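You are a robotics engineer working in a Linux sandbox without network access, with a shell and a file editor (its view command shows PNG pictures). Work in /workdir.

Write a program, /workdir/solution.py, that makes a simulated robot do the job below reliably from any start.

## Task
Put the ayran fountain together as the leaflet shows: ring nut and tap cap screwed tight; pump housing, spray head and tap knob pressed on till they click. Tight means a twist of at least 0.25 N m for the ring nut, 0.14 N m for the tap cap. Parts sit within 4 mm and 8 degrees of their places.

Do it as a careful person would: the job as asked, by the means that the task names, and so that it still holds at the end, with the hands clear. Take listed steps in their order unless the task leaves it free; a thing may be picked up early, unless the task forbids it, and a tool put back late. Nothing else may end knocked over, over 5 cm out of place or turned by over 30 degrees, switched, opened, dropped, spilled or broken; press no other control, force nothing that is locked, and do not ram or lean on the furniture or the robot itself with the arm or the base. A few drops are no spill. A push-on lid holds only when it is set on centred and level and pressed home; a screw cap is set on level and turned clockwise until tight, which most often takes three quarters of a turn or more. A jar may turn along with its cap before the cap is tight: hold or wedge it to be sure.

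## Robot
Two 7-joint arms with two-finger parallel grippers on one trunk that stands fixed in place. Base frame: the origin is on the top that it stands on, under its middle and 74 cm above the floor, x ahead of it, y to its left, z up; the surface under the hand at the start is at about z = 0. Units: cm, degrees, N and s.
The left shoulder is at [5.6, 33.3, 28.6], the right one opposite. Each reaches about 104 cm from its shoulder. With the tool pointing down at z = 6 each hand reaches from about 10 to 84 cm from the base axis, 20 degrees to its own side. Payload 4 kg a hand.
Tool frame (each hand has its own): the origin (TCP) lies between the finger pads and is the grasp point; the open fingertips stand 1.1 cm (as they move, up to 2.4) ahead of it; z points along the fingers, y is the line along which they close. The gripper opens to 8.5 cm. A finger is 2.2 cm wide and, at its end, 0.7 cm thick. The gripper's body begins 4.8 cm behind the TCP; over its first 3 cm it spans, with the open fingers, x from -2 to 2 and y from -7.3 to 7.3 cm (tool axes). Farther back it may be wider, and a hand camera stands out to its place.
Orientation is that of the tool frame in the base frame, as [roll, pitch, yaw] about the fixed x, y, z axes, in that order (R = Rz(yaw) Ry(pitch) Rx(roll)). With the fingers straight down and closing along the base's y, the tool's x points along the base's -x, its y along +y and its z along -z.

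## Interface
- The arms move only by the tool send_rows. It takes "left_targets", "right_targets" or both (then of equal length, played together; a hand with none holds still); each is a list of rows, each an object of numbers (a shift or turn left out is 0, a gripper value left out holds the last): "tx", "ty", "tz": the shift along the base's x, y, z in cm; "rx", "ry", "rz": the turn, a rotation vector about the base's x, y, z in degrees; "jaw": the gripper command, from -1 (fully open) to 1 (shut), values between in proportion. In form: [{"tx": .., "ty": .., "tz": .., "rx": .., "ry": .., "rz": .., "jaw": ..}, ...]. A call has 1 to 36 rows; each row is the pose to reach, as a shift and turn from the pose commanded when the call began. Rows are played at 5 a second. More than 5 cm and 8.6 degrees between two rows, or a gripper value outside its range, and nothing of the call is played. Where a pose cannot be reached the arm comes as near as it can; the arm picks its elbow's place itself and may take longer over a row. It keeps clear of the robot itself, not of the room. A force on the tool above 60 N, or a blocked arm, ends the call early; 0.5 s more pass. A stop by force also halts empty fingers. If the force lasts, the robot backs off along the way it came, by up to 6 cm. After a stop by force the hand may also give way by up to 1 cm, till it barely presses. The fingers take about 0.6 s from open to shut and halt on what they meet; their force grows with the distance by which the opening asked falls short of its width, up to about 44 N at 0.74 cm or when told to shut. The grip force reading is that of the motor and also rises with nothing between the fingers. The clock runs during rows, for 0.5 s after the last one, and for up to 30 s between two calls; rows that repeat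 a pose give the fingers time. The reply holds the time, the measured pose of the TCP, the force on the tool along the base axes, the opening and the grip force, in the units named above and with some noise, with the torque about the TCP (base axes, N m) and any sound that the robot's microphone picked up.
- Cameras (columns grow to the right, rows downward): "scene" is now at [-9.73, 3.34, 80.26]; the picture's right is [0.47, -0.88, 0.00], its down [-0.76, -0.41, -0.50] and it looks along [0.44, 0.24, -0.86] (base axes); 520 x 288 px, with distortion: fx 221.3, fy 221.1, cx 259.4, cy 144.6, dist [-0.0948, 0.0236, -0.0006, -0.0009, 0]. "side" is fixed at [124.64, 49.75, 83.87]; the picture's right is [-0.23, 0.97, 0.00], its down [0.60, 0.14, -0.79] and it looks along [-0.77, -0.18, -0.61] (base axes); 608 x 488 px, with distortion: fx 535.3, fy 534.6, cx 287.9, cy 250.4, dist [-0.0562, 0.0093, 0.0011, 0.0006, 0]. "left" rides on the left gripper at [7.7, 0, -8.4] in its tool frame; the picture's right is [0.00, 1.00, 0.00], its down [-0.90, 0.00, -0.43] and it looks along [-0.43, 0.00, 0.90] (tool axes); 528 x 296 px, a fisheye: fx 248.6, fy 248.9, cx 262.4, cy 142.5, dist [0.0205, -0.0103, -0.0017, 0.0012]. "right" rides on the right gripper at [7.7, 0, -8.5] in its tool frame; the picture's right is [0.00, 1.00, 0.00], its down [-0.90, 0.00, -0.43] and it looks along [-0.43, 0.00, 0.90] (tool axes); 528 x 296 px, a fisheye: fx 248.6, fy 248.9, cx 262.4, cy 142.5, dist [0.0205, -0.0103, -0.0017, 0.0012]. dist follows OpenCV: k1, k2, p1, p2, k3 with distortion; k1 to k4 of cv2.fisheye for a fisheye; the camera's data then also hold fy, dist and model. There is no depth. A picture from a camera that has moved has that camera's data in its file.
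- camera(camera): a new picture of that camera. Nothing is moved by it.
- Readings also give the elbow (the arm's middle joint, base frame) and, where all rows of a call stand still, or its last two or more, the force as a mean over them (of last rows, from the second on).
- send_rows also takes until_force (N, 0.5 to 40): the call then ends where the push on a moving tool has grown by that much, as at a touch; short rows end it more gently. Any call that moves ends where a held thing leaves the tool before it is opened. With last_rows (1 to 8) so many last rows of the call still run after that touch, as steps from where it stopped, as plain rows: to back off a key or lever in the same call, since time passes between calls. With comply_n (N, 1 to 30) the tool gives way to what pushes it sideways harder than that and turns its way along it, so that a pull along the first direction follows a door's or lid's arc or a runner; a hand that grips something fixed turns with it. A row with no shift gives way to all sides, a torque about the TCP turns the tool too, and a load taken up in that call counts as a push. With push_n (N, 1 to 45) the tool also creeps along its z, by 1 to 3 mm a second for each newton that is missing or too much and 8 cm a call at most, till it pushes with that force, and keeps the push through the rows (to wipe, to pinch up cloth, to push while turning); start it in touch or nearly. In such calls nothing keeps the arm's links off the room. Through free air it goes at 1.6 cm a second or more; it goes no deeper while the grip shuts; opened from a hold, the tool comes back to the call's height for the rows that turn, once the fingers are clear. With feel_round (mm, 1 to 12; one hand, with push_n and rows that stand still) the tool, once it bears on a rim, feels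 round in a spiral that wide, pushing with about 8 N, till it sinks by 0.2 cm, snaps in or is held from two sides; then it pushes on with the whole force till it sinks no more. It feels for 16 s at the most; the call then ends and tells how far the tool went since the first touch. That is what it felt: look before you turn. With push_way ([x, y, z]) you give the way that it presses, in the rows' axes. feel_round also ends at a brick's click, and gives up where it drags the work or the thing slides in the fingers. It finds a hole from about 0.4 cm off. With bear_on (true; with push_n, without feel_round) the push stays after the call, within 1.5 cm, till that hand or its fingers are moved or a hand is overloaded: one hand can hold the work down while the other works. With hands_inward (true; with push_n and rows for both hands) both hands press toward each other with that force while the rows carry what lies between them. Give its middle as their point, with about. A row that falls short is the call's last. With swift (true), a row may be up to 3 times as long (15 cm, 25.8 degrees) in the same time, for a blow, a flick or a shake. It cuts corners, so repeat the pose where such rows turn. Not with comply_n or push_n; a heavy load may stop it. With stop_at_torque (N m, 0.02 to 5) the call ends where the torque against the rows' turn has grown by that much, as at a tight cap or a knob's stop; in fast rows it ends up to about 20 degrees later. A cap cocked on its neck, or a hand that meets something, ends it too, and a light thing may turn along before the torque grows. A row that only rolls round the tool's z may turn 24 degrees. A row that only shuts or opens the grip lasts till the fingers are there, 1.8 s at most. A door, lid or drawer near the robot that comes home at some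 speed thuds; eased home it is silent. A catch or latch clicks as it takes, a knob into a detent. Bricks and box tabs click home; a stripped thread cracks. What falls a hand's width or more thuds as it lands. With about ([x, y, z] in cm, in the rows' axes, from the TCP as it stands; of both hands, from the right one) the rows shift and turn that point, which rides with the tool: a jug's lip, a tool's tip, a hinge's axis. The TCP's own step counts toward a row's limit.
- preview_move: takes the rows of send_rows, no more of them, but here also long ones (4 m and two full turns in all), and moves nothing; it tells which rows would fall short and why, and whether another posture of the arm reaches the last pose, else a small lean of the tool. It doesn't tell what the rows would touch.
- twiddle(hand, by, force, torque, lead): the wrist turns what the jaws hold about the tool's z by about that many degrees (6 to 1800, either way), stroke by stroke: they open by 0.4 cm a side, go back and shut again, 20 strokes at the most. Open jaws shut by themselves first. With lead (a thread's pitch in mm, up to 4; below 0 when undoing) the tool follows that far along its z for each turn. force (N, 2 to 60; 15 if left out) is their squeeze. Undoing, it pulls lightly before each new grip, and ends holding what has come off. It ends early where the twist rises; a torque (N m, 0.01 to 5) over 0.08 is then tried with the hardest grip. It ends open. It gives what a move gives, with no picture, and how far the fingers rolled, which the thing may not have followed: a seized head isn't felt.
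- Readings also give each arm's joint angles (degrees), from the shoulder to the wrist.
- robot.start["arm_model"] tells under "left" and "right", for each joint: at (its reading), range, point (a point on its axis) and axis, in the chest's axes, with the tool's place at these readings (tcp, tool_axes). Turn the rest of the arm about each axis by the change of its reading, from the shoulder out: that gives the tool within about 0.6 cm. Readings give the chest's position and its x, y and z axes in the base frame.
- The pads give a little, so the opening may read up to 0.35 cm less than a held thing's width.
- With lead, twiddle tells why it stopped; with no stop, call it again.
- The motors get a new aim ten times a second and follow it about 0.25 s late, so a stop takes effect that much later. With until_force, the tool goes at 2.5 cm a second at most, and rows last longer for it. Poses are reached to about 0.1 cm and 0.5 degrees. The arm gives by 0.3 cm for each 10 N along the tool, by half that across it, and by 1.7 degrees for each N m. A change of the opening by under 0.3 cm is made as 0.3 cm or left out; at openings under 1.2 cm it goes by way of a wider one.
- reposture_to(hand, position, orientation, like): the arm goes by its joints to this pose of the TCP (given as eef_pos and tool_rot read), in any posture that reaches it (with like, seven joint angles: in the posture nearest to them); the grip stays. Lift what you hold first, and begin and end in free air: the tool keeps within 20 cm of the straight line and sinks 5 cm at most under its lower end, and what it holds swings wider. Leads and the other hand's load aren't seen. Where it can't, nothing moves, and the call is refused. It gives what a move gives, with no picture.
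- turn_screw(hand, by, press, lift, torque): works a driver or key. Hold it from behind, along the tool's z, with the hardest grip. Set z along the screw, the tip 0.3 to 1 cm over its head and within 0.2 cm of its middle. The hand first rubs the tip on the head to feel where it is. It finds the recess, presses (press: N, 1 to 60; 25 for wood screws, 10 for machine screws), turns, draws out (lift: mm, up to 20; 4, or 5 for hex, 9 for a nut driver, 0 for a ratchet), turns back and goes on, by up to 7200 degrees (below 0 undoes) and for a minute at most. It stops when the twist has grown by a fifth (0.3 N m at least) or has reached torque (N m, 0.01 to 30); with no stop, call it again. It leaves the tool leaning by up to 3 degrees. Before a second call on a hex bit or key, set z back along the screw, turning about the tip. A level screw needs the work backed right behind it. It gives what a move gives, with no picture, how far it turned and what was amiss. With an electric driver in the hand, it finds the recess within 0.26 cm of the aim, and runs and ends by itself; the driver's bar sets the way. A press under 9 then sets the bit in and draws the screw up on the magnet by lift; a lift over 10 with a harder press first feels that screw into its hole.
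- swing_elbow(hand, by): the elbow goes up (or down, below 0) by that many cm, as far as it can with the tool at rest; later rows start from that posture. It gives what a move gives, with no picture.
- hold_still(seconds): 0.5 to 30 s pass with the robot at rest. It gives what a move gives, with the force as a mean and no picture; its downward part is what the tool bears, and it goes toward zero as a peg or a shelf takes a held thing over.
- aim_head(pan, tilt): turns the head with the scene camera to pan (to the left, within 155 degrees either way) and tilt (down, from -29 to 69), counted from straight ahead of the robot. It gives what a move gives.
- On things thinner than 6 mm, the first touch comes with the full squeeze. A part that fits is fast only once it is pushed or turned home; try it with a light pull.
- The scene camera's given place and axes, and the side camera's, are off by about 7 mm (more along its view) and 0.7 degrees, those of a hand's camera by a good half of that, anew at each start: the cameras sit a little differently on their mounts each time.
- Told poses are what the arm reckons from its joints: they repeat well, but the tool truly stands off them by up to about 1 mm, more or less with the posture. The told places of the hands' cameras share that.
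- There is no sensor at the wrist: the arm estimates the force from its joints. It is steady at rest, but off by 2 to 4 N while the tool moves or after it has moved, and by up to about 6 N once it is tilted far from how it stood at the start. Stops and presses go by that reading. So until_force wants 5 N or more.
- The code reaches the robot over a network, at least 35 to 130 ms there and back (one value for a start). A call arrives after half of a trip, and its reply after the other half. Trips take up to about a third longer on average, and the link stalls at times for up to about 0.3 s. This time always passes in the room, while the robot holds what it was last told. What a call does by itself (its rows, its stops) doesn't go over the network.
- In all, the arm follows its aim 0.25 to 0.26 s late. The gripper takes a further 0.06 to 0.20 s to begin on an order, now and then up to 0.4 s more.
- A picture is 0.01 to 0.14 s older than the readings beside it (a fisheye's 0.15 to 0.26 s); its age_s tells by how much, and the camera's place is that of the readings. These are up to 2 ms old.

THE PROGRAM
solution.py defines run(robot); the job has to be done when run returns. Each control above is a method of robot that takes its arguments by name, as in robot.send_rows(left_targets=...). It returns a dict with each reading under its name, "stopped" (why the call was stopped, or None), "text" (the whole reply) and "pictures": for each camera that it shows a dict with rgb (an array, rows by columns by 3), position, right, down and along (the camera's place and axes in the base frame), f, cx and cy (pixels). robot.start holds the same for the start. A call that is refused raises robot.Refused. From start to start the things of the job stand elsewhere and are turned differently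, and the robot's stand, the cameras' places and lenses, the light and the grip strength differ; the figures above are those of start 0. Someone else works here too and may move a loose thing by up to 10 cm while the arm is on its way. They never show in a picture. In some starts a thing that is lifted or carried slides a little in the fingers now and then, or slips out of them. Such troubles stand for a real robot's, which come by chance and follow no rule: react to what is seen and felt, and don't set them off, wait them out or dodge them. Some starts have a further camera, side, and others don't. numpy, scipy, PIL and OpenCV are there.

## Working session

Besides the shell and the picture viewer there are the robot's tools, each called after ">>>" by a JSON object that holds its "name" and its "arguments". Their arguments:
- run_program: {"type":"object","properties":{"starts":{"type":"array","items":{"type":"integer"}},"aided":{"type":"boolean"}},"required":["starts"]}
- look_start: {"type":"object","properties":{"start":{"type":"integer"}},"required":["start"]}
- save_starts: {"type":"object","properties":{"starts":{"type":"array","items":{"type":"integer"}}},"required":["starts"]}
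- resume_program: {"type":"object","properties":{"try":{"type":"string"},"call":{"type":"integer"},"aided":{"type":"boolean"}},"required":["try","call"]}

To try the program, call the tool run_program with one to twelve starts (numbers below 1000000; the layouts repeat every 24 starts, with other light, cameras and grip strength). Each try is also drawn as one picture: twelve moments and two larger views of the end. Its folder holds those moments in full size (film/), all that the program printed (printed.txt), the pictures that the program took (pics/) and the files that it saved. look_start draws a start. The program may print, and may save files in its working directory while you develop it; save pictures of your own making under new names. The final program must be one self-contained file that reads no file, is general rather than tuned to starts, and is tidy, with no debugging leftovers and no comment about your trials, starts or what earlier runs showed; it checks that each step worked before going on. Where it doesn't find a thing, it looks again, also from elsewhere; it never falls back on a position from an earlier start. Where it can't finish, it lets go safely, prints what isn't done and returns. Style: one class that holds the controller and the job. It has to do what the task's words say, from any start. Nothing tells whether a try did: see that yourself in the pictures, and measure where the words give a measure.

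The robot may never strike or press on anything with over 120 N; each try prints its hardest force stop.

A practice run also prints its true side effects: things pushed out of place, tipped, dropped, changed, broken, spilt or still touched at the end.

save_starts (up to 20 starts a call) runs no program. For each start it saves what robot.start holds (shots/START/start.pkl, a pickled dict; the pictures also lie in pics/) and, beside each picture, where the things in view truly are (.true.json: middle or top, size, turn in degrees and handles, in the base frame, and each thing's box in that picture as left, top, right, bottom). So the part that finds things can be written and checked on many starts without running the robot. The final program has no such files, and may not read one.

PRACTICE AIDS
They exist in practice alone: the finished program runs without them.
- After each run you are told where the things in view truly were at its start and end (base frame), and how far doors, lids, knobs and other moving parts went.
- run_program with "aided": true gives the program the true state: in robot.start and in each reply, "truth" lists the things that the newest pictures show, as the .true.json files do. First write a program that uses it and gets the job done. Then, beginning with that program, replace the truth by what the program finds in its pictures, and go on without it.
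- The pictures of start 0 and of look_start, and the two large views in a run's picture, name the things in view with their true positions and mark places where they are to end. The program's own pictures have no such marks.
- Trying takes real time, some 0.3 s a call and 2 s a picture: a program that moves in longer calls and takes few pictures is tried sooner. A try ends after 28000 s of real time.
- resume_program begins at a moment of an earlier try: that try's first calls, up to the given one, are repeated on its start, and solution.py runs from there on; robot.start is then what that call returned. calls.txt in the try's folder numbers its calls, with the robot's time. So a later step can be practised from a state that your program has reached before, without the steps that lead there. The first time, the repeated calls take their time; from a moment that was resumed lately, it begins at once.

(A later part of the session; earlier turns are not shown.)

```bash
cd /workdir && ls -la . src dev && cat src/a_head.py src/b_class.py
```

```text
.:
total 96
drwxr-xr-x 10 agent agent  4096 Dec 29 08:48 .
drwxr-xr-x 22 root  root   4096 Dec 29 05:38 ..
drwxr-xr-x  2 agent agent  4096 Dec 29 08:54 __pycache__
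drwxr-xr-x  2 agent agent  4096 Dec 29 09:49 dev
drwxr-xr-x  2 agent agent  4096 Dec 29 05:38 pics
drwxr-xr-x 37 agent agent  4096 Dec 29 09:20 runs
drwxr-xr-x 26 agent agent  4096 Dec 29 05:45 shots
-rw-r--r--  1 agent agent 55201 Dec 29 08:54 solution.py
drwxr-xr-x  2 agent agent  4096 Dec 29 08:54 src
drwxr-xr-x  3 agent agent  4096 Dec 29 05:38 start0
drwxr-xr-x  2 agent agent  4096 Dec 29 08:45 tmp

dev:
total 80
drwxr-xr-x  2 agent agent 4096 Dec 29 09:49 .
drwxr-xr-x 10 agent agent 4096 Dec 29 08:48 ..
-rw-r--r--  1 agent agent 2770 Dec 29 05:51 ba.py
-rw-r--r--  1 agent agent 5618 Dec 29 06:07 base.py
-rw-r--r--  1 agent agent 1757 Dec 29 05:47 cam.py
-rw-r--r--  1 agent agent  355 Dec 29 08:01 data.py
-rw-r--r--  1 agent agent 4737 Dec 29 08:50 debug.py
-rw-r--r--  1 agent agent 2498 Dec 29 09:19 dig.py
-rw-r--r--  1 agent agent 3078 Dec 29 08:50 dry.py
-rw-r--r--  1 agent agent 2268 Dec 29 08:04 h.py
-rw-r--r--  1 agent agent 1679 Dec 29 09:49 inhand.py
-rw-r--r--  1 agent agent 2936 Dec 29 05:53 meas.py
-rwxr-xr-x  1 agent agent  211 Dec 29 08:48 mk.sh
-rw-r--r--  1 agent agent 2984 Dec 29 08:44 off.py
-rw-r--r--  1 agent agent 2530 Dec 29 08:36 tune.py
-rw-r--r--  1 agent agent 2912 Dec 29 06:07 x1.py
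-rw-r--r--  1 agent agent  814 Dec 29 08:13 x2.py
-rw-r--r--  1 agent agent 2006 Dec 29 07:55 x3.py

src:
total 72
drwxr-xr-x  2 agent agent  4096 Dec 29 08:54 .
drwxr-xr-x 10 agent agent  4096 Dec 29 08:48 ..
-rw-r--r--  1 agent agent 15697 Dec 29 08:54 a_head.py
-rw-r--r--  1 agent agent   821 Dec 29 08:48 b_class.py
-rw-r--r--  1 agent agent  7835 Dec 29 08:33 c_vision.py
-rw-r--r--  1 agent agent  6171 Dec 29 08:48 d_find.py
-rw-r--r--  1 agent agent  5702 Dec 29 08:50 e_motion.py
-rw-r--r--  1 agent agent 14238 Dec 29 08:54 f_job.py
-rw-r--r--  1 agent agent    47 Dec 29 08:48 g_run.py
"""Puts the ayran fountain together, guided by the camera on the left hand.

Lengths are in cm, angles in degrees. A pose is a 4 x 4 matrix. A thing's own frame has its origin
in the middle of its foot, z up and x the way it faces. A hand's frame has its origin at the TCP,
z up along the arm and its camera towards -x. A stance is a pose as [x, y, z, yaw, pitch, roll].
"""
from collections import namedtuple
from itertools import product
from types import SimpleNamespace

import cv2
import numpy as np
from scipy.optimize import least_squares
from scipy.spatial.transform import Rotation

UP = np.array([0.0, 0.0, 1.0])
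SIDES = {'left': 1, 'right': -1}
SHOULDER, UPPER_ARM, FOREARM, WRIST = np.array([6.0, 33.0, 28.6]), 42.1, 31.4, 30.95
WIDE, FINGER = 8.5, 2.2

# Shapes are made of upright solids. "edges" names the lines that a picture shows of a solid:
# t the edges of its top, r its rims and s its sides where they are part of the shape's contour;
# with f they count only from afar.
Solid = namedtuple('Solid', 'z0 z1 r0 r1 wall x y half_x half_y edges')


def drum(z0, z1, r0, r1=None, wall=0.0, at=(0.0, 0.0), edges='trs'):
    return Solid(z0, z1, r0, r0 if r1 is None else r1, wall, *at, 0.0, 0.0, edges)


def box(z0, z1, size, wall=0.0, at=(0.0, 0.0), edges='t'):
    return Solid(z0, z1, 0.0, 0.0, wall, *at, size[0] / 2, size[1] / 2, edges)


TAP, TRAY_SEAT, BLOCK_HOLE = 14.8, 14.8, 2.8
SHAPES = {
    'fountain': [box(0, 1.2, (28, 19), at=(4.5, 0)), box(1.2, 2.0, (6.6, 10), wall=0.4, at=(TRAY_SEAT, 0), edges=''),
                 box(11.5, 13, (3.8, 3), at=(10.5, 0), edges=''), box(13, 16.55, (1.3, 3), at=(11.75, 0), edges=''),
                 drum(1.2, 13.2, 8.9, edges=''), drum(13.2, 13.6, 7.36, edges='t'), drum(13.2, 14.25, 8.57, wall=1.21, edges='t'),
                 drum(13.5, 16.6, 2.3, edges=''), drum(16.6, 16.85, 2.3, 2.1, edges='t'), drum(16.85, 18.7, 0.3, edges='')],
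    'block': [box(0, 2.7, (5, 11))],
    'tray': [box(0, 0.3, (5.6, 9), edges=''), box(0, 2.2, (5.6, 9), wall=0.3)],
    'grid': [box(0, 0.4, (4.5, 7.3), edges='tf'), *[box(0, 2, (4.5, 0.4), at=(0, y), edges='ts') for y in (-3.85, 3.85)]],
    'gasket': [drum(0, 0.75, 2.88, wall=0.43)],
    'basin': [drum(0, 0.15, 7.5, wall=5.05, edges='t'), box(0.5, 2, (5.5, 1.4), at=(11, 0), edges=''),
              *[box(4, 5, (4, 2.4), at=(0, y)) for y in (-11.6, 11.6)],
              drum(0, 5.7, 1.2, wall=0.47, at=(TAP, 0)), drum(0, 6, 7.7, 10.58, wall=0.4, edges='t')],
    'nut': [drum(0, 1.45, 2.9, wall=0.51)],
    'impeller': [drum(0, 0.3, 1.9), drum(0.3, 1.65, 0.72, wall=0.42, edges='t')],
    'housing': [drum(0, 3.0, 2.7), drum(3.0, 5.25, 1.25, wall=0.42)],
    'riser': [drum(3.6, 4.0, 1.3), drum(0, 10.5, 0.8, wall=0.2)],
    'dish': [drum(0, 0.3, 3.3, edges='t'), drum(0, 1.4, 3.4, 4.58, wall=0.3), drum(0.3, 3.35, 1.3, wall=0.48)],
    'head': [drum(0, 1.2, 1.2, edges='rs'), drum(1.2, 1.95, 2.0), drum(1.95, 2.7, 2.0, 0.8, edges='rs')],
    'piston': [drum(0, 3.2, 0.7), drum(3.2, 8.2, 0.4)],
    'cap': [drum(0, 1.55, 1.59, wall=1.13)],
    'knob': [drum(0, 1.55, 1.2, edges='rs'), drum(1.55, 2.1, 1.2, 0.9, edges='rs'), drum(2.1, 2.4, 0.9, 0.3, edges='rs')],
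}
ROBOT = [drum(0, 12, 5), drum(12, 80, 2.5), *[drum(*size, at=(6, y)) for size in ((0, 22, 5.2), (22, 36, 7)) for y in (-33, 33)]]
LEAFLET = [Solid(0, 27, 10, 0, 0, -15, 65, 0, 25, '')]  # the room kept free for it behind the hindmost part
# After how many degrees a thing looks the same again, and the step in which its turn is searched for.
TURNS = {'fountain': (360, 3), 'basin': (360, 4), 'block': (180, 6), 'tray': (180, 6), 'grid': (180, 6)}

# A thing seen from above: a ring of its colour at a height, from "hole" to "inner", and none of it beyond "outer".
Blot = namedtuple('Blot', 'colour height hole inner outer')
BLOTS = {
    'fountain': Blot('dark', 14.2, 7.4, 8.5, 9.0), 'basin': Blot('copper', 4.0, 0, 9.0, 11.5),
    'block': Blot('wood', 2.0, 0, 2.6, 6.2), 'tray': Blot('blue', 1.2, 0, 2.8, 5.3),
    'dish': Blot('copper', 1.0, 0, 4.0, 5.0), 'gasket': Blot('red', 0.4, 2.3, 3.0, 3.3),
    'impeller': Blot('blue', 0.5, 0, 1.7, 2.3), 'housing': Blot('white', 2.8, 0, 2.3, 3.6),
    'cap': Blot('gold', 1.0, 0, 1.5, 2.0), 'head': Blot('gold', 1.7, 0, 1.8, 2.4),
    'nut': Blot('dark', 0.75, 2.2, 3.0, 3.4), 'knob': Blot('dark', 1.2, 0, 1.1, 1.7),
    'grid': Blot('striped', 0.4, 0, 2.2, 4.9),
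}
HUES = {'red': (4, 14), 'copper': (45, 8), 'wood': (62, 6), 'gold': (84, 12), 'blue': (225, 20)}

# How a part is taken: the fingertips' height over its foot, how far off its middle they pinch a wall,
# the opening beforehand, the width then held, and how far the hand may lean.
Grip = namedtuple('Grip', 'height aside opening width lean')
GRIPS = {
    'tray': Grip(1.5, 4.35, 1.8, 0.3, 25), 'grid': Grip(0.9, 3.87, 1.8, 0.4, 25), 'gasket': Grip(0.2, 2.54, 2.0, 0.65, 0),
    'basin': Grip(3.4, 11.9, 6.0, 4.0, 0), 'nut': Grip(0.35, 0, 7.2, 5.88, 16), 'impeller': Grip(0.12, 0, 5.2, 3.77, 24),
    'housing': Grip(3.2, 0, 4.2, 2.47, 25), 'riser': Grip(7.6, 0, 3.2, 1.61, 40), 'dish': Grip(1.3, 0, 4.0, 2.57, 30),
    'head': Grip(0.7, 0, 5.4, 4.0, 40), 'piston': Grip(6.0, 0, 2.4, 0.84, 40), 'cap': Grip(0.3, 0, 4.6, 3.19, 0),
    'knob': Grip(0.4, 0, 3.8, 2.4, 15),
}
# The leaflet's steps: what a part goes onto, and its foot's height where it meets that, where the hand
# leaves it, and where it is home. Fingertips that far apart then feel for it at that height over its foot.
Step = namedtuple('Step', 'onto entry rest home apart felt')
STEPS = {
    'tray': Step('fountain', 2.0, 1.2, 1.2, None, None), 'grid': Step('tray', 3.4, 2.6, 2.6, None, None),
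    'gasket': Step('fountain', 16.85, 16.65, 13.5, 5.0, 0.75), 'basin': Step('fountain', 18.7, 14.3, 14.3, None, None),
    'nut': Step('fountain', 16.85, 15.3, 14.7, 5.0, 1.5), 'impeller': Step('fountain', 18.7, 16.9, 16.9, 1.0, 1.65),
    'housing': Step('fountain', 18.7, 16.45, 16.3, 3.2, 3.0), 'riser': Step('housing', 21.55, 19.35, 19.35, 0.5, 10.5),
    'dish': Step('riser', 29.85, 23.35, 23.35, 2.0, 3.35), 'head': Step('riser', 29.85, 29.3, 28.6, 0.5, 2.7),
    'piston': Step('basin', 20.05, 19.7, 14.9, 0.0, 8.15), 'cap': Step('piston', 23.05, 19.4, 18.9, 1.6, 1.6),
    'knob': Step('piston', 23.05, 22.05, 21.9, 0.0, 2.35),
}
AHEAD = {'tray': TRAY_SEAT, 'piston': TAP}  # how far ahead of the middle of what it goes onto a part sits
SCREWS = {'nut': (0.5, 30, 1.0), 'cap': (0.3, 25, 1.67)}  # twist in N m, squeeze in N, pitch in mm
CLICKS = ('housing', 'head', 'knob')

# Rounds of [x, y, yaw] from which the left hand looks over the table.
SURVEYS = (((35, 76, -90), (35, 48, -90), (35, 22, -90), (35, -10, -90), (35, -8, -270), (35, 18, -270), (35, 44, -270), (35, 62, -270)),
           ((24, 78, -180), (42, 70, -180), (50, 45, -180), (30, 50, -180), (48, 15, -180), (24, 8, -180), (30, -14, -180)))
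CELL = 0.4
TABLE = np.stack(np.meshgrid(np.arange(-6, 66, CELL), np.arange(-46, 100, CELL), [0.0]), -1)[:, :, 0]


def heading(angle):
    angle = np.radians(angle)
    return np.stack([np.cos(angle), np.sin(angle), 0 * angle], -1)


def pose(position=(0, 0, 0), yaw=0.0, pitch=0.0, roll=0.0):
    """A pose, or a stack of them where any of the arguments is a list."""
    turns = np.stack(np.broadcast_arrays(yaw, pitch, roll), -1)
    result = np.tile(np.eye(4), np.broadcast_shapes(turns.shape[:-1], np.shape(position)[:-1]) + (1, 1))
    result[..., :3, :3] = Rotation.from_euler('ZYX', turns, degrees=True).as_matrix()
    result[..., :3, 3] = position
    return result


def angles(frame):
    return Rotation.from_matrix(frame[:3, :3]).as_euler('ZYX', degrees=True)


def into_base(frame, points):
    return np.asarray(points) @ frame[:3, :3].T + frame[:3, 3]


def into_frame(frame, points):
    return (np.asarray(points) - frame[:3, 3]) @ frame[:3, :3]


def tip_reach(width):
    """How far the fingertips stand ahead of the TCP at this opening."""
    return np.sqrt(5.75 ** 2 - (width / 2 - 0.565) ** 2) - 3.3


def hand_spheres(width):
    """Rows of [x, y, z, radius] that cover a hand at this opening."""
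    tip, pad = -tip_reach(width), width / 2
    finger = [(x, pad + 0.35, tip + z, 0.38) for x in (-0.75, 0, 0.75) for z in (0.38, 1.0, 1.6, 2.2)]
    finger += [(x, pad + 0.9, tip + z, 0.45) for x in (-0.4, 0.4) for z in (1.1, 2.0)]
    finger += [(x, pad + y, tip + z, r) for x in (-0.6, 0.6) for y, z, r in ((0.6, 3.1, 0.65), (1.0, 4.0, 0.9))]
    finger += [(x, y, z, r) for x in (-0.7, 0.7)
               for y, z, r in ((pad + 1.9, tip + 5.3, 1.3), (pad / 2 + 3.6, tip / 2 + 6.4, 1.4), (5.4, 8.2, 1.5))]
    body = [(0, y, 7.2, 2.4) for y in (-2, 2)] + [(0, 0, 11.5, 4.2), (-8.3, 0, 9.7, 2), (-6, 0, 13, 2.5), (3.5, 0, 10.3, 2.4)]
    body += [(0, 0, z, 4.8) for z in (15, 19, 23, 27, 31)]
    return np.array(finger + [(x, -y, z, r) for x, y, z, r in finger] + body)


def gap(solids, points):
    """Distance from points, in a shape's own frame, to that shape; below 0 inside it."""
    nearest = np.full(points.shape[:-1], np.inf)
    for s in solids:
        x, y, z = abs(points[..., 0] - s.x) - s.half_x, abs(points[..., 1] - s.y) - s.half_y, points[..., 2]
        side = np.hypot(np.maximum(x, 0), np.maximum(y, 0)) + np.minimum(np.maximum(x, y), 0)
        side -= np.interp(z, (s.z0, s.z1), (s.r0, s.r1))
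        if s.wall:
            side = np.maximum(side, -side - s.wall)
        over = np.maximum(s.z0 - z, z - s.z1)
        nearest = np.minimum(nearest, np.hypot(np.maximum(side, 0), np.maximum(over, 0)) + np.minimum(np.maximum(side, over), 0))
    return nearest


def line(start, end, spacing):
    """Rows of [point, tangent] along a straight edge."""
    step = np.subtract(end, start)
    length = np.linalg.norm(step)
    count = max(int(length / spacing), 1)
    return np.c_[start + np.outer((np.arange(count) + 0.5) / count, step), np.tile(step / length, (count, 1))]


def corners(s, z, inset=0.0):
    return [s.x, s.y, z] + np.array([(1, 1, 0), (-1, 1, 0), (-1, -1, 0), (1, -1, 0)]) * [s.half_x - inset, s.half_y - inset, 0]


def rim(s, z, inset, spacing):
    """Rows of [point, tangent] round a solid at a height, that far inside its skin."""
    if s.half_x:
        ends = corners(s, z, inset)
        return np.vstack([line(ends[i - 1], ends[i], spacing) for i in range(4)])
    radius = np.interp(z, (s.z0, s.z1), (s.r0, s.r1)) - inset
    turn = np.linspace(0, 360, int(np.clip(2 * np.pi * radius / spacing, 12, 96)), endpoint=False)
    return np.c_[[s.x, s.y, z] + radius * heading(turn), heading(turn + 90)]


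def sides(s, eye):
    """The ends of the upright lines along which an eye may see a solid end."""
    if s.half_x:
        return zip(corners(s, s.z0), corners(s, s.z1))
    away = eye[:2] - (s.x, s.y)
    grazing = (s.r0 - (s.r0 - s.r1) / (s.z1 - s.z0) * (eye[2] - s.z0)) / (np.linalg.norm(away) + 1e-6)
    if abs(grazing) >= 1:
        return []
    outward = heading(np.degrees(np.arctan2(away[1], away[0]) + np.arccos(grazing) * np.array([-1, 1])))
    return zip([s.x, s.y, s.z0] + s.r0 * outward, [s.x, s.y, s.z1] + s.r1 * outward)


def outline(solids, eye, spacing):
    """Rows of [point, tangent] along the edges that an eye sees of a shape, in its own frame."""
    creases, contours = [np.empty((0, 6))], [np.empty((0, 6))]
    for s in solids:
        if 'f' in s.edges and spacing < 0.4:
            continue
        for inset in {0.0, s.wall}:
            if 't' in s.edges:
                creases.append(rim(s, s.z1, inset, spacing))
            if 'r' in s.edges:
                contours += [rim(s, z, inset, spacing) for z in ([s.z0] if 't' in s.edges else [s.z0, s.z1])]
        if 's' in s.edges:
            contours += [line(foot, top, 1.5 * spacing) for foot, top in sides(s, eye)]
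    creases, contours = np.vstack(creases), np.vstack(contours)
    contours = contours[unhidden(solids, contours[:, :3], 2 * contours[:, :3] - eye)]
    edges = np.vstack([creases, contours])
    return edges[unhidden(solids, edges[:, :3], eye)]


def unhidden(solids, points, eye):
    """Whether the sight from each point to the eye is free of a shape."""
    rays = eye - points
    rays = rays / np.linalg.norm(rays, axis=-1, keepdims=True)
    steps = np.linspace(0.25, 4.5, 36) ** 2
    return gap(solids, points[:, None] + rays[:, None] * steps[:, None]).min(-1) > -0.012


def skin(solids):
    """Points spread over a shape's outside."""
    return np.vstack([rim(s, z, 0, 2.5)[:, :3] for s in solids for z in np.linspace(s.z0, s.z1, 2 + int((s.z1 - s.z0) / 3))])


def joints(hands, side):
    """The arm's joint angles, with the elbow up, at poses of its hand."""
    sign = SIDES[side]
    x, y, z = (hands[..., :3, 3] + WRIST * hands[..., :3, 2] - SHOULDER * [1, sign, 1]).T
    bend = np.arccos(np.clip((x * x + y * y + z * z - UPPER_ARM ** 2 - FOREARM ** 2) / (2 * UPPER_ARM * FOREARM), -1, 1))
    lift = np.arctan2(np.hypot(x, y), z) - np.arctan2(FOREARM * np.sin(bend), UPPER_ARM + FOREARM * np.cos(bend))
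    swing, lift, bend = np.degrees([np.arctan2(y, x), lift, bend])
    wrist = np.linalg.inv(pose(yaw=swing, pitch=lift + bend)) @ hands @ pose(pitch=180)
    roll, tilt, twist = Rotation.from_matrix(wrist[..., :3, :3]).as_euler('ZYZ', degrees=True).T
    return np.stack([-sign * swing, lift, 0 * lift, bend, sign * roll, tilt, sign * (twist % 360 - 180)], -1)


def strain(hands, side):
    """How far poses of a hand take its arm towards the joints' limits; 0 where it is at ease."""
    swing, lift, _, bend, _, tilt, twist = joints(hands, side).T
    elbow = SHOULDER[0] + UPPER_ARM * np.sin(np.radians(lift)) * np.cos(np.radians(swing))
    beyond = np.array([25 - bend, bend - 136, 20 - tilt, tilt - 106, abs(twist) - 145, -4 - elbow])
    return (np.maximum(beyond / 6, 0) ** 2).sum(0)


def stance(hand, side, arm=None):
    """A hand's pose as a stance whose yaw tells how far the wrist is wound."""
    arm = joints(hand, side) if arm is None else arm
    yaw, pitch, roll = angles(hand)
    wound = -SIDES[side] * (arm[0] + arm[6]) - 180
    return np.r_[hand[:3, 3], yaw + 360 * round((wound - yaw) / 360), pitch, roll]


def backed(place, distance):
    """A stance drawn back along its own z."""
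    return place + np.r_[distance * pose((0, 0, 0), *place[3:])[:3, 2], 0, 0, 0]


def arc(start, end, bulge, side):
    """Stances along which the wrist swings round the shoulder, farther out by a share on the way."""
    shares = np.linspace(0, 1, 25)
    places = start + np.outer(shares, end - start)
    wrists = places[:, :3] + WRIST * pose((0, 0, 0), *places[:, 3:].T)[:, :3, 2] - SHOULDER * [1, SIDES[side], 1]
    straight = wrists[:, 0] + 1j * wrists[:, 1]
    detour = straight[0] * (straight[-1] / straight[0]) ** shares * (1 + bulge * np.sin(np.pi * shares)) - straight
    places[:, :2] += np.c_[detour.real, detour.imag]
    return places


def paced(legs, step):
    """Poses along legs of stances, no more than step cm and 8 degrees apart."""
    places = []
    for leg in map(np.array, legs):
        change = np.diff(leg, axis=0)
        effort = np.maximum(np.linalg.norm(change[:, :3], axis=1) / step, np.linalg.norm(change[:, 3:], axis=1) / 8)
        effort = np.r_[0, np.cumsum(effort + 1e-9)]
        marks = np.linspace(0, effort[-1], 1 + int(np.ceil(effort[-1])))[1:]
        places.append(np.transpose([np.interp(marks, effort, column) for column in leg.T]))
    places = np.vstack(places)
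    return pose(places[:, :3], *places[:, 3:].T)


def sample(image, pixels):
    pixels = pixels.astype(np.float32)
    return cv2.remap(image, pixels[..., 0], pixels[..., 1], cv2.INTER_LINEAR)


def ramp(value, zero, one):
    return np.clip((value - zero) / (one - zero), 0, 1)



class FountainJob:
    """The controller and the job. A step that fails raises a RuntimeError that says what went wrong."""

    def __init__(self, robot):
        self.robot = robot
        self.now = robot.start    # the latest readings
        self.heard = ''           # the sounds since the last part was taken
        self.mount = np.eye(4)    # how the left camera sits off its told place
        self.table = np.zeros(3)  # the table's colour, as in a view's light
        self.things = {}          # name: pose, of all that is not in the hand
        self.hindmost = 0.0       # the x of the hindmost thing at the start
        self.placed = []          # the parts that are on the fountain
        self.held = None          # the part in the left hand: its name, its pose in the hand, and where it came from
```

```bash
cd /workdir && cat src/c_vision.py src/d_find.py
```

```text
    # ------------------------------------------------------------------ pictures

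    def view_of(self, picture, hand, width):
        view = SimpleNamespace(hand=hand, camera=np.eye(4), lens=picture['dist'],
                               focal=np.array([picture['f'], picture['fy']]), middle=np.array([picture['cx'], picture['cy']]))
        view.camera[:3] = np.transpose([picture['right'], picture['down'], picture['along'], picture['position']])
        rgb = cv2.GaussianBlur(picture['rgb'].astype(np.float32), (0, 0), 0.5) + 8
        view.light = np.log(rgb)
        level = cv2.GaussianBlur(rgb.mean(2, keepdims=True), (0, 0), 5)[..., None] + 8
        dx, dy = (cv2.Sobel(rgb, cv2.CV_32F, *order, scale=1 / 8) / level for order in ((1, 0), (0, 1)))
        view.slopes = np.dstack([(dx * dx).mean(2), (dx * dy).mean(2), (dy * dy).mean(2)])
        rows, columns = np.indices(view.light.shape[:2])
        view.free = (np.hypot(columns - view.middle[0], rows - view.middle[1]) < 255).astype(np.float32)
        view.free[[0, 1, -2, -1]] = 0
        spheres = hand_spheres(width)
        spheres = spheres[spheres[:, 2] < 6]
        centres = into_base(hand, spheres[:, :3])
        sizes = view.focal[0] * spheres[:, 3] / np.linalg.norm(centres - self.eye(view), axis=1)
        for pixel, size in zip(self.project(view, centres), sizes):
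            cv2.circle(view.free, tuple(int(p) for p in pixel), int(size) + 3, 0, -1)
        return view

    def eye(self, view):
        return (view.camera @ self.mount)[:3, 3]

    def project(self, view, points, mount=None):
        """The fisheye picture's pixels of points in the base frame."""
        seen = into_frame(view.camera @ (self.mount if mount is None else mount), points)
        aside = np.hypot(seen[..., 0], seen[..., 1]) + 1e-9
        angle = np.arctan2(aside, seen[..., 2])
        spread = angle * np.polyval([*view.lens[3::-1], 1], np.minimum(angle, 1.3) ** 2) / aside
        return seen[..., :2] * spread[..., None] * view.focal + view.middle

    def edges_in(self, view, name, frame, solids=None):
        """A thing's edges that a view should show: points in its own frame, pixels, and normals in the picture."""
        eye = into_frame(frame, self.eye(view))
        solids = solids or SHAPES[name]
        edges = outline(solids, eye, np.linalg.norm(eye - solids[-1].z1 * UP) / 70)
        points = into_base(frame, edges[:, :3])
        pixels = self.project(view, points)
        keep = sample(view.free, pixels[None])[0] > 0.9 if len(edges) else np.zeros(0, bool)
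        for other, place in self.things.items():
            if other != name and keep.any():
                keep[keep] = unhidden(SHAPES[other], into_frame(place, points[keep]), into_frame(place, self.eye(view)))
        along = self.project(view, into_base(frame, edges[:, :3] + 0.01 * edges[:, 3:])) - pixels
        normals = along[:, ::-1] * [1, -1] / (np.linalg.norm(along, axis=1, keepdims=True) + 1e-9)
        return edges[keep, :3], pixels[keep], normals[keep]

    @staticmethod
    def contrast(view, pixels, normals):
        """How strongly the picture changes along the normals, and across them."""
        xx, xy, yy = np.moveaxis(sample(view.slopes, pixels), -1, 0)
        x, y = normals[..., 0], normals[..., 1]
        along = np.maximum(xx * x * x + 2 * xy * x * y + yy * y * y, 0)
        return np.sqrt(along), np.sqrt(np.maximum(xx + yy - along, 0))

    def best_shift(self, view, pixels, normals, roam):
        """The shift, of up to roam pixels, that lays expected edges best on the picture's, and how well."""
        steps = np.linspace(-roam, roam, 2 * min(int(roam), 12) + 1)
        shifts = np.stack(np.meshgrid(steps, steps), -1).reshape(-1, 2)
        along, across = self.contrast(view, pixels[:, None] + shifts, normals[:, None])
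        clear = np.maximum(along - across - 0.006, 0)
        scores = (clear / (clear + 0.04)).sum(0) / (len(pixels) + 10) * (1 - 0.1 * (shifts ** 2).sum(1) / roam ** 2)
        return shifts[scores.argmax()], scores.max()

    def nearest_edges(self, view, pixels, normals, reach):
        """For each expected edge point, how far along its normal the picture has an edge, and how clearly."""
        offsets = np.arange(-reach - 1, reach + 1.1, 0.5)
        along, across = self.contrast(view, pixels[:, None] + normals[:, None] * offsets[:, None], normals[:, None])
        before, here, after = along[:, :-2], along[:, 1:-1], along[:, 2:]
        clear = np.maximum(here - across[:, 1:-1] - 0.006, 0)
        peaks = ((here >= before) & (here > after)) * clear / (clear + 0.025)
        best = np.arange(len(pixels)), (peaks * np.exp(-0.5 * (offsets[1:-1] / reach) ** 2)).argmax(1)
        nudge = (before - after)[best] / np.minimum((before - 2 * here + after)[best], -1e-9) / 4
        return offsets[1:-1][best[1]] + np.clip(nudge, -0.5, 0.5), peaks[best]

    def fit(self, name, views, placing, slack, roam=0.0, solids=None):
        """Lays a thing's edges on those in the views, which may be off by roam cm at first.

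        placing(x, view) gives the thing's pose and the camera's mount for the unknowns x, which are expected
        to lie within slack of 0. Returns x and the share of the thing's edges that the views bear out.
        """
        x, slack, support = np.zeros(len(slack)), np.array(slack, float), 0.0
        for reach in (3.0, 2.5, 1.5, 1.5):
            matches = []
            for view in views:
                frame, mount = placing(x, view)
                points, _, normals = self.edges_in(view, name, frame, solids)
                if len(points) < 8:
                    continue
                pixels = self.project(view, into_base(frame, points), mount)
                if roam:
                    scale = view.focal[0] / np.linalg.norm(self.eye(view) - into_base(frame, points.mean(0)))
                    pixels += self.best_shift(view, pixels, normals, roam * scale)[0]
                offsets, weights = self.nearest_edges(view, pixels, normals, reach)
                matches.append((view, points, normals, (pixels * normals).sum(1) + offsets, weights))
            if not matches:
                return x, 0.0

            def misses(trial):
                return np.concatenate([(self.project(view, into_base(frame, points), mount) * normals).sum(1) - found
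                                       for view, points, normals, found, _ in matches for frame, mount in [placing(trial, view)]])

            weights = np.concatenate([match[-1] for match in matches])
            x = least_squares(lambda trial: np.r_[misses(trial) * weights, 0.3 * trial / slack], x, x_scale=slack,
                              loss='soft_l1' if roam else 'cauchy', f_scale=reach / 4, max_nfev=10).x
            support, roam = np.mean(ramp(weights, 0.1, 0.4) * ramp(abs(misses(x)), 1.6, 0.8)), 0.0
        return x, support

    def settle(self, name, frame, views, roam=1.0, solids=None):
        """Where, near this pose and at its height, a thing stands in the views, and how well they bear it out."""
        def moved(x):
            return pose([x[0], x[1], 0]) @ frame @ pose(yaw=x[2] * (name in TURNS))
        x, support = self.fit(name, views, lambda x, view: (moved(x), self.mount), (2, 2, 10), roam, solids)
        return moved(x), support

    def calibrate(self, views):
        """Finds how the camera sits on the hand, and the fountain's place, from views all round the fountain."""
        fountain, mount = self.things['fountain'], self.mount

        def placing(x, view=None):
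            return fountain @ pose([x[0], x[1], 0], x[2]), mount @ pose(x[3:6], *x[6:])
        x, support = self.fit('fountain', views, placing, (2, 2, 5, 0.5, 0.5, 0.5, 0.5, 0.5, 0.5), roam=1.6)
        self.things['fountain'], self.mount = placing(x)
        return support

    # ------------------------------------------------------------------ finding things

    def learn_table_colour(self, views):
        points = TABLE[40:-50:5, 45:-55:5]
        lights = np.vstack([sample(view.light, pixels)[sample(view.free, pixels) > 0.9]
                            for view in views for pixels in [self.project(view, points)]])
        self.table = np.median(lights, 0)

    def likeness(self, view, colour):
        """How much each pixel looks like a colour, from 0 to 1."""
        light = view.light - self.table
        value, red, yellow = light.max(2), light[..., 0] - light[..., 1], light[..., 1] - light[..., 2]
        chroma = np.hypot(red, yellow)
        if colour in HUES:
            hue, leeway = HUES[colour]
            off = abs((np.degrees(np.arctan2(yellow, red)) - hue + 180) % 360 - 180)
            return ramp(chroma, 0.15, 0.33) * ramp(off, leeway + 6, leeway)
        if colour == 'striped':
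            busy = cv2.blur(np.sqrt(view.slopes[..., 0] + view.slopes[..., 2]), (3, 3))
            return ramp(chroma, 0.3, 0.15) * ramp(cv2.morphologyEx(busy, cv2.MORPH_OPEN, np.ones((9, 9))), 0.012, 0.04)
        return ramp(chroma, 0.35, 0.2) * (ramp(value, 0.2, 0.55) if colour == 'white' else ramp(value, 0.15, -0.6))

    def spots(self, name, views):
        """Places on the table that have a thing's colour and size, the likeliest first, with their scores."""
        blot = BLOTS[name]
        reach = int((blot.outer + 1.2) / CELL)
        radius = CELL * np.hypot(*np.mgrid[-reach:reach + 1, -reach:reach + 1])
        inside = (radius >= blot.hole) & (radius <= blot.inner)
        around = (radius < blot.hole - 0.4) | ((radius >= blot.outer) & (radius <= blot.outer + 1.2))
        total, weight = 0.0, 0.0
        for view in views:
            points = TABLE + blot.height * UP
            pixels, rays = self.project(view, points), self.eye(view) - points
            free = sample(view.free, pixels)
            match = sample(self.likeness(view, blot.colour), pixels) * free
            (seen_in, seen_around), (hits_in, hits_around) = (
                [cv2.filter2D(image, -1, mask / mask.sum()) for mask in (inside, around)] for image in (free, match))
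            worth = (seen_in > 0.6) * (seen_around > 0.3) * (rays[..., 2] / np.linalg.norm(rays, axis=-1)) ** 6
            total += worth * (hits_in / (seen_in + 0.02) - hits_around / (seen_around + 0.02))
            weight += worth
        scores = total / (weight + 0.02)
        peaks = np.argwhere((scores == cv2.dilate(scores, np.ones((9, 9)))) & (scores > 0.12))
        return sorted(((TABLE[row, column], scores[row, column]) for row, column in peaks), key=lambda spot: -spot[1])

    def best_views(self, name, frame, views, count):
        """The views that show most of a thing, and from near."""
        def worth(view):
            ray = self.eye(view) - frame[:3, 3]
            edges = outline(SHAPES[name], into_frame(frame, self.eye(view)), np.linalg.norm(ray) / 70)
            return len(self.edges_in(view, name, frame)[0]) / (len(edges) + 1) * (ray[2] / np.linalg.norm(ray)) ** 2
        rated = sorted(((worth(view), index) for index, view in enumerate(views)), reverse=True)
        return [views[index] for rating, index in rated[:count] if rating > 0.2]

    def search(self, name, views):
        """A thing's pose, if the views show it standing anywhere on the table."""
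        best, best_score, tried = None, 0.12, 0
        for spot, score in self.spots(name, views):
            if score < best_score or tried == 16:
                break
            if self.room(spot + 0.5 * UP, skip=(name,)) < 0.7 * BLOTS[name].inner:
                continue
            shown = self.best_views(name, pose(spot), views, 3)
            if not shown:
                continue
            tried += 1
            turned = [pose(spot, yaw) for yaw in range(0, *TURNS.get(name, (1, 1)))]
            frame = max(turned, key=lambda frame: sum(
                self.best_shift(view, pixels, normals, view.focal[0] / np.linalg.norm(self.eye(view) - spot))[1]
                for view in shown[:2] for _, pixels, normals in [self.edges_in(view, name, frame)] if len(pixels)))
            frame, support = self.settle(name, frame, shown, roam=1.5)
            self.note('   cand', name, spot[:2].round(1), round(score, 2), round(support, 2))
            if support > 0.35 and score * support > best_score:
                best, best_score = frame, score * support
        return best

    def room(self, points, skip=()):
        """The distance from points to the nearest of the known things."""
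        nearest = np.full(points.shape[:-1], np.inf)
        for name, frame in self.things.items():
            if name not in skip:
                nearest = np.minimum(nearest, gap(SHAPES[name], into_frame(frame, points)))
        return nearest

    def stock_block(self, views):
        """Places the riser and the piston, which is the white one, in the drying block's holes."""
        holes = self.things['block'] @ pose([[0, BLOCK_HOLE, 0.5], [0, -BLOCK_HOLE, 0.5]])
        stems = holes[:, None, :3, 3] + np.outer(np.linspace(3, 7.5, 10), UP)
        whiteness = sum((sample(self.likeness(view, 'white'), pixels) * sample(view.free, pixels)).mean(1)
                        for view in self.best_views('block', self.things['block'], views, 4) for pixels in [self.project(view, stems)])
        self.note('   whiteness', whiteness)
        for name, hole in zip(('riser', 'piston'), holes[np.argsort(whiteness)]):
            if name not in self.placed:
                self.things[name] = hole

    def find(self, names, views):
        """Enters those of these things that the views show on the table, and returns the others."""
        for name in names:
            self.things.pop(name, None)
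        for name in names:
            frame = self.search(name, views)
            if frame is not None:
                self.things[name] = frame
                if name == 'block':
                    self.stock_block(views)
        return [name for name in names if name not in self.things]

    def note(self, *words):
        pass
```

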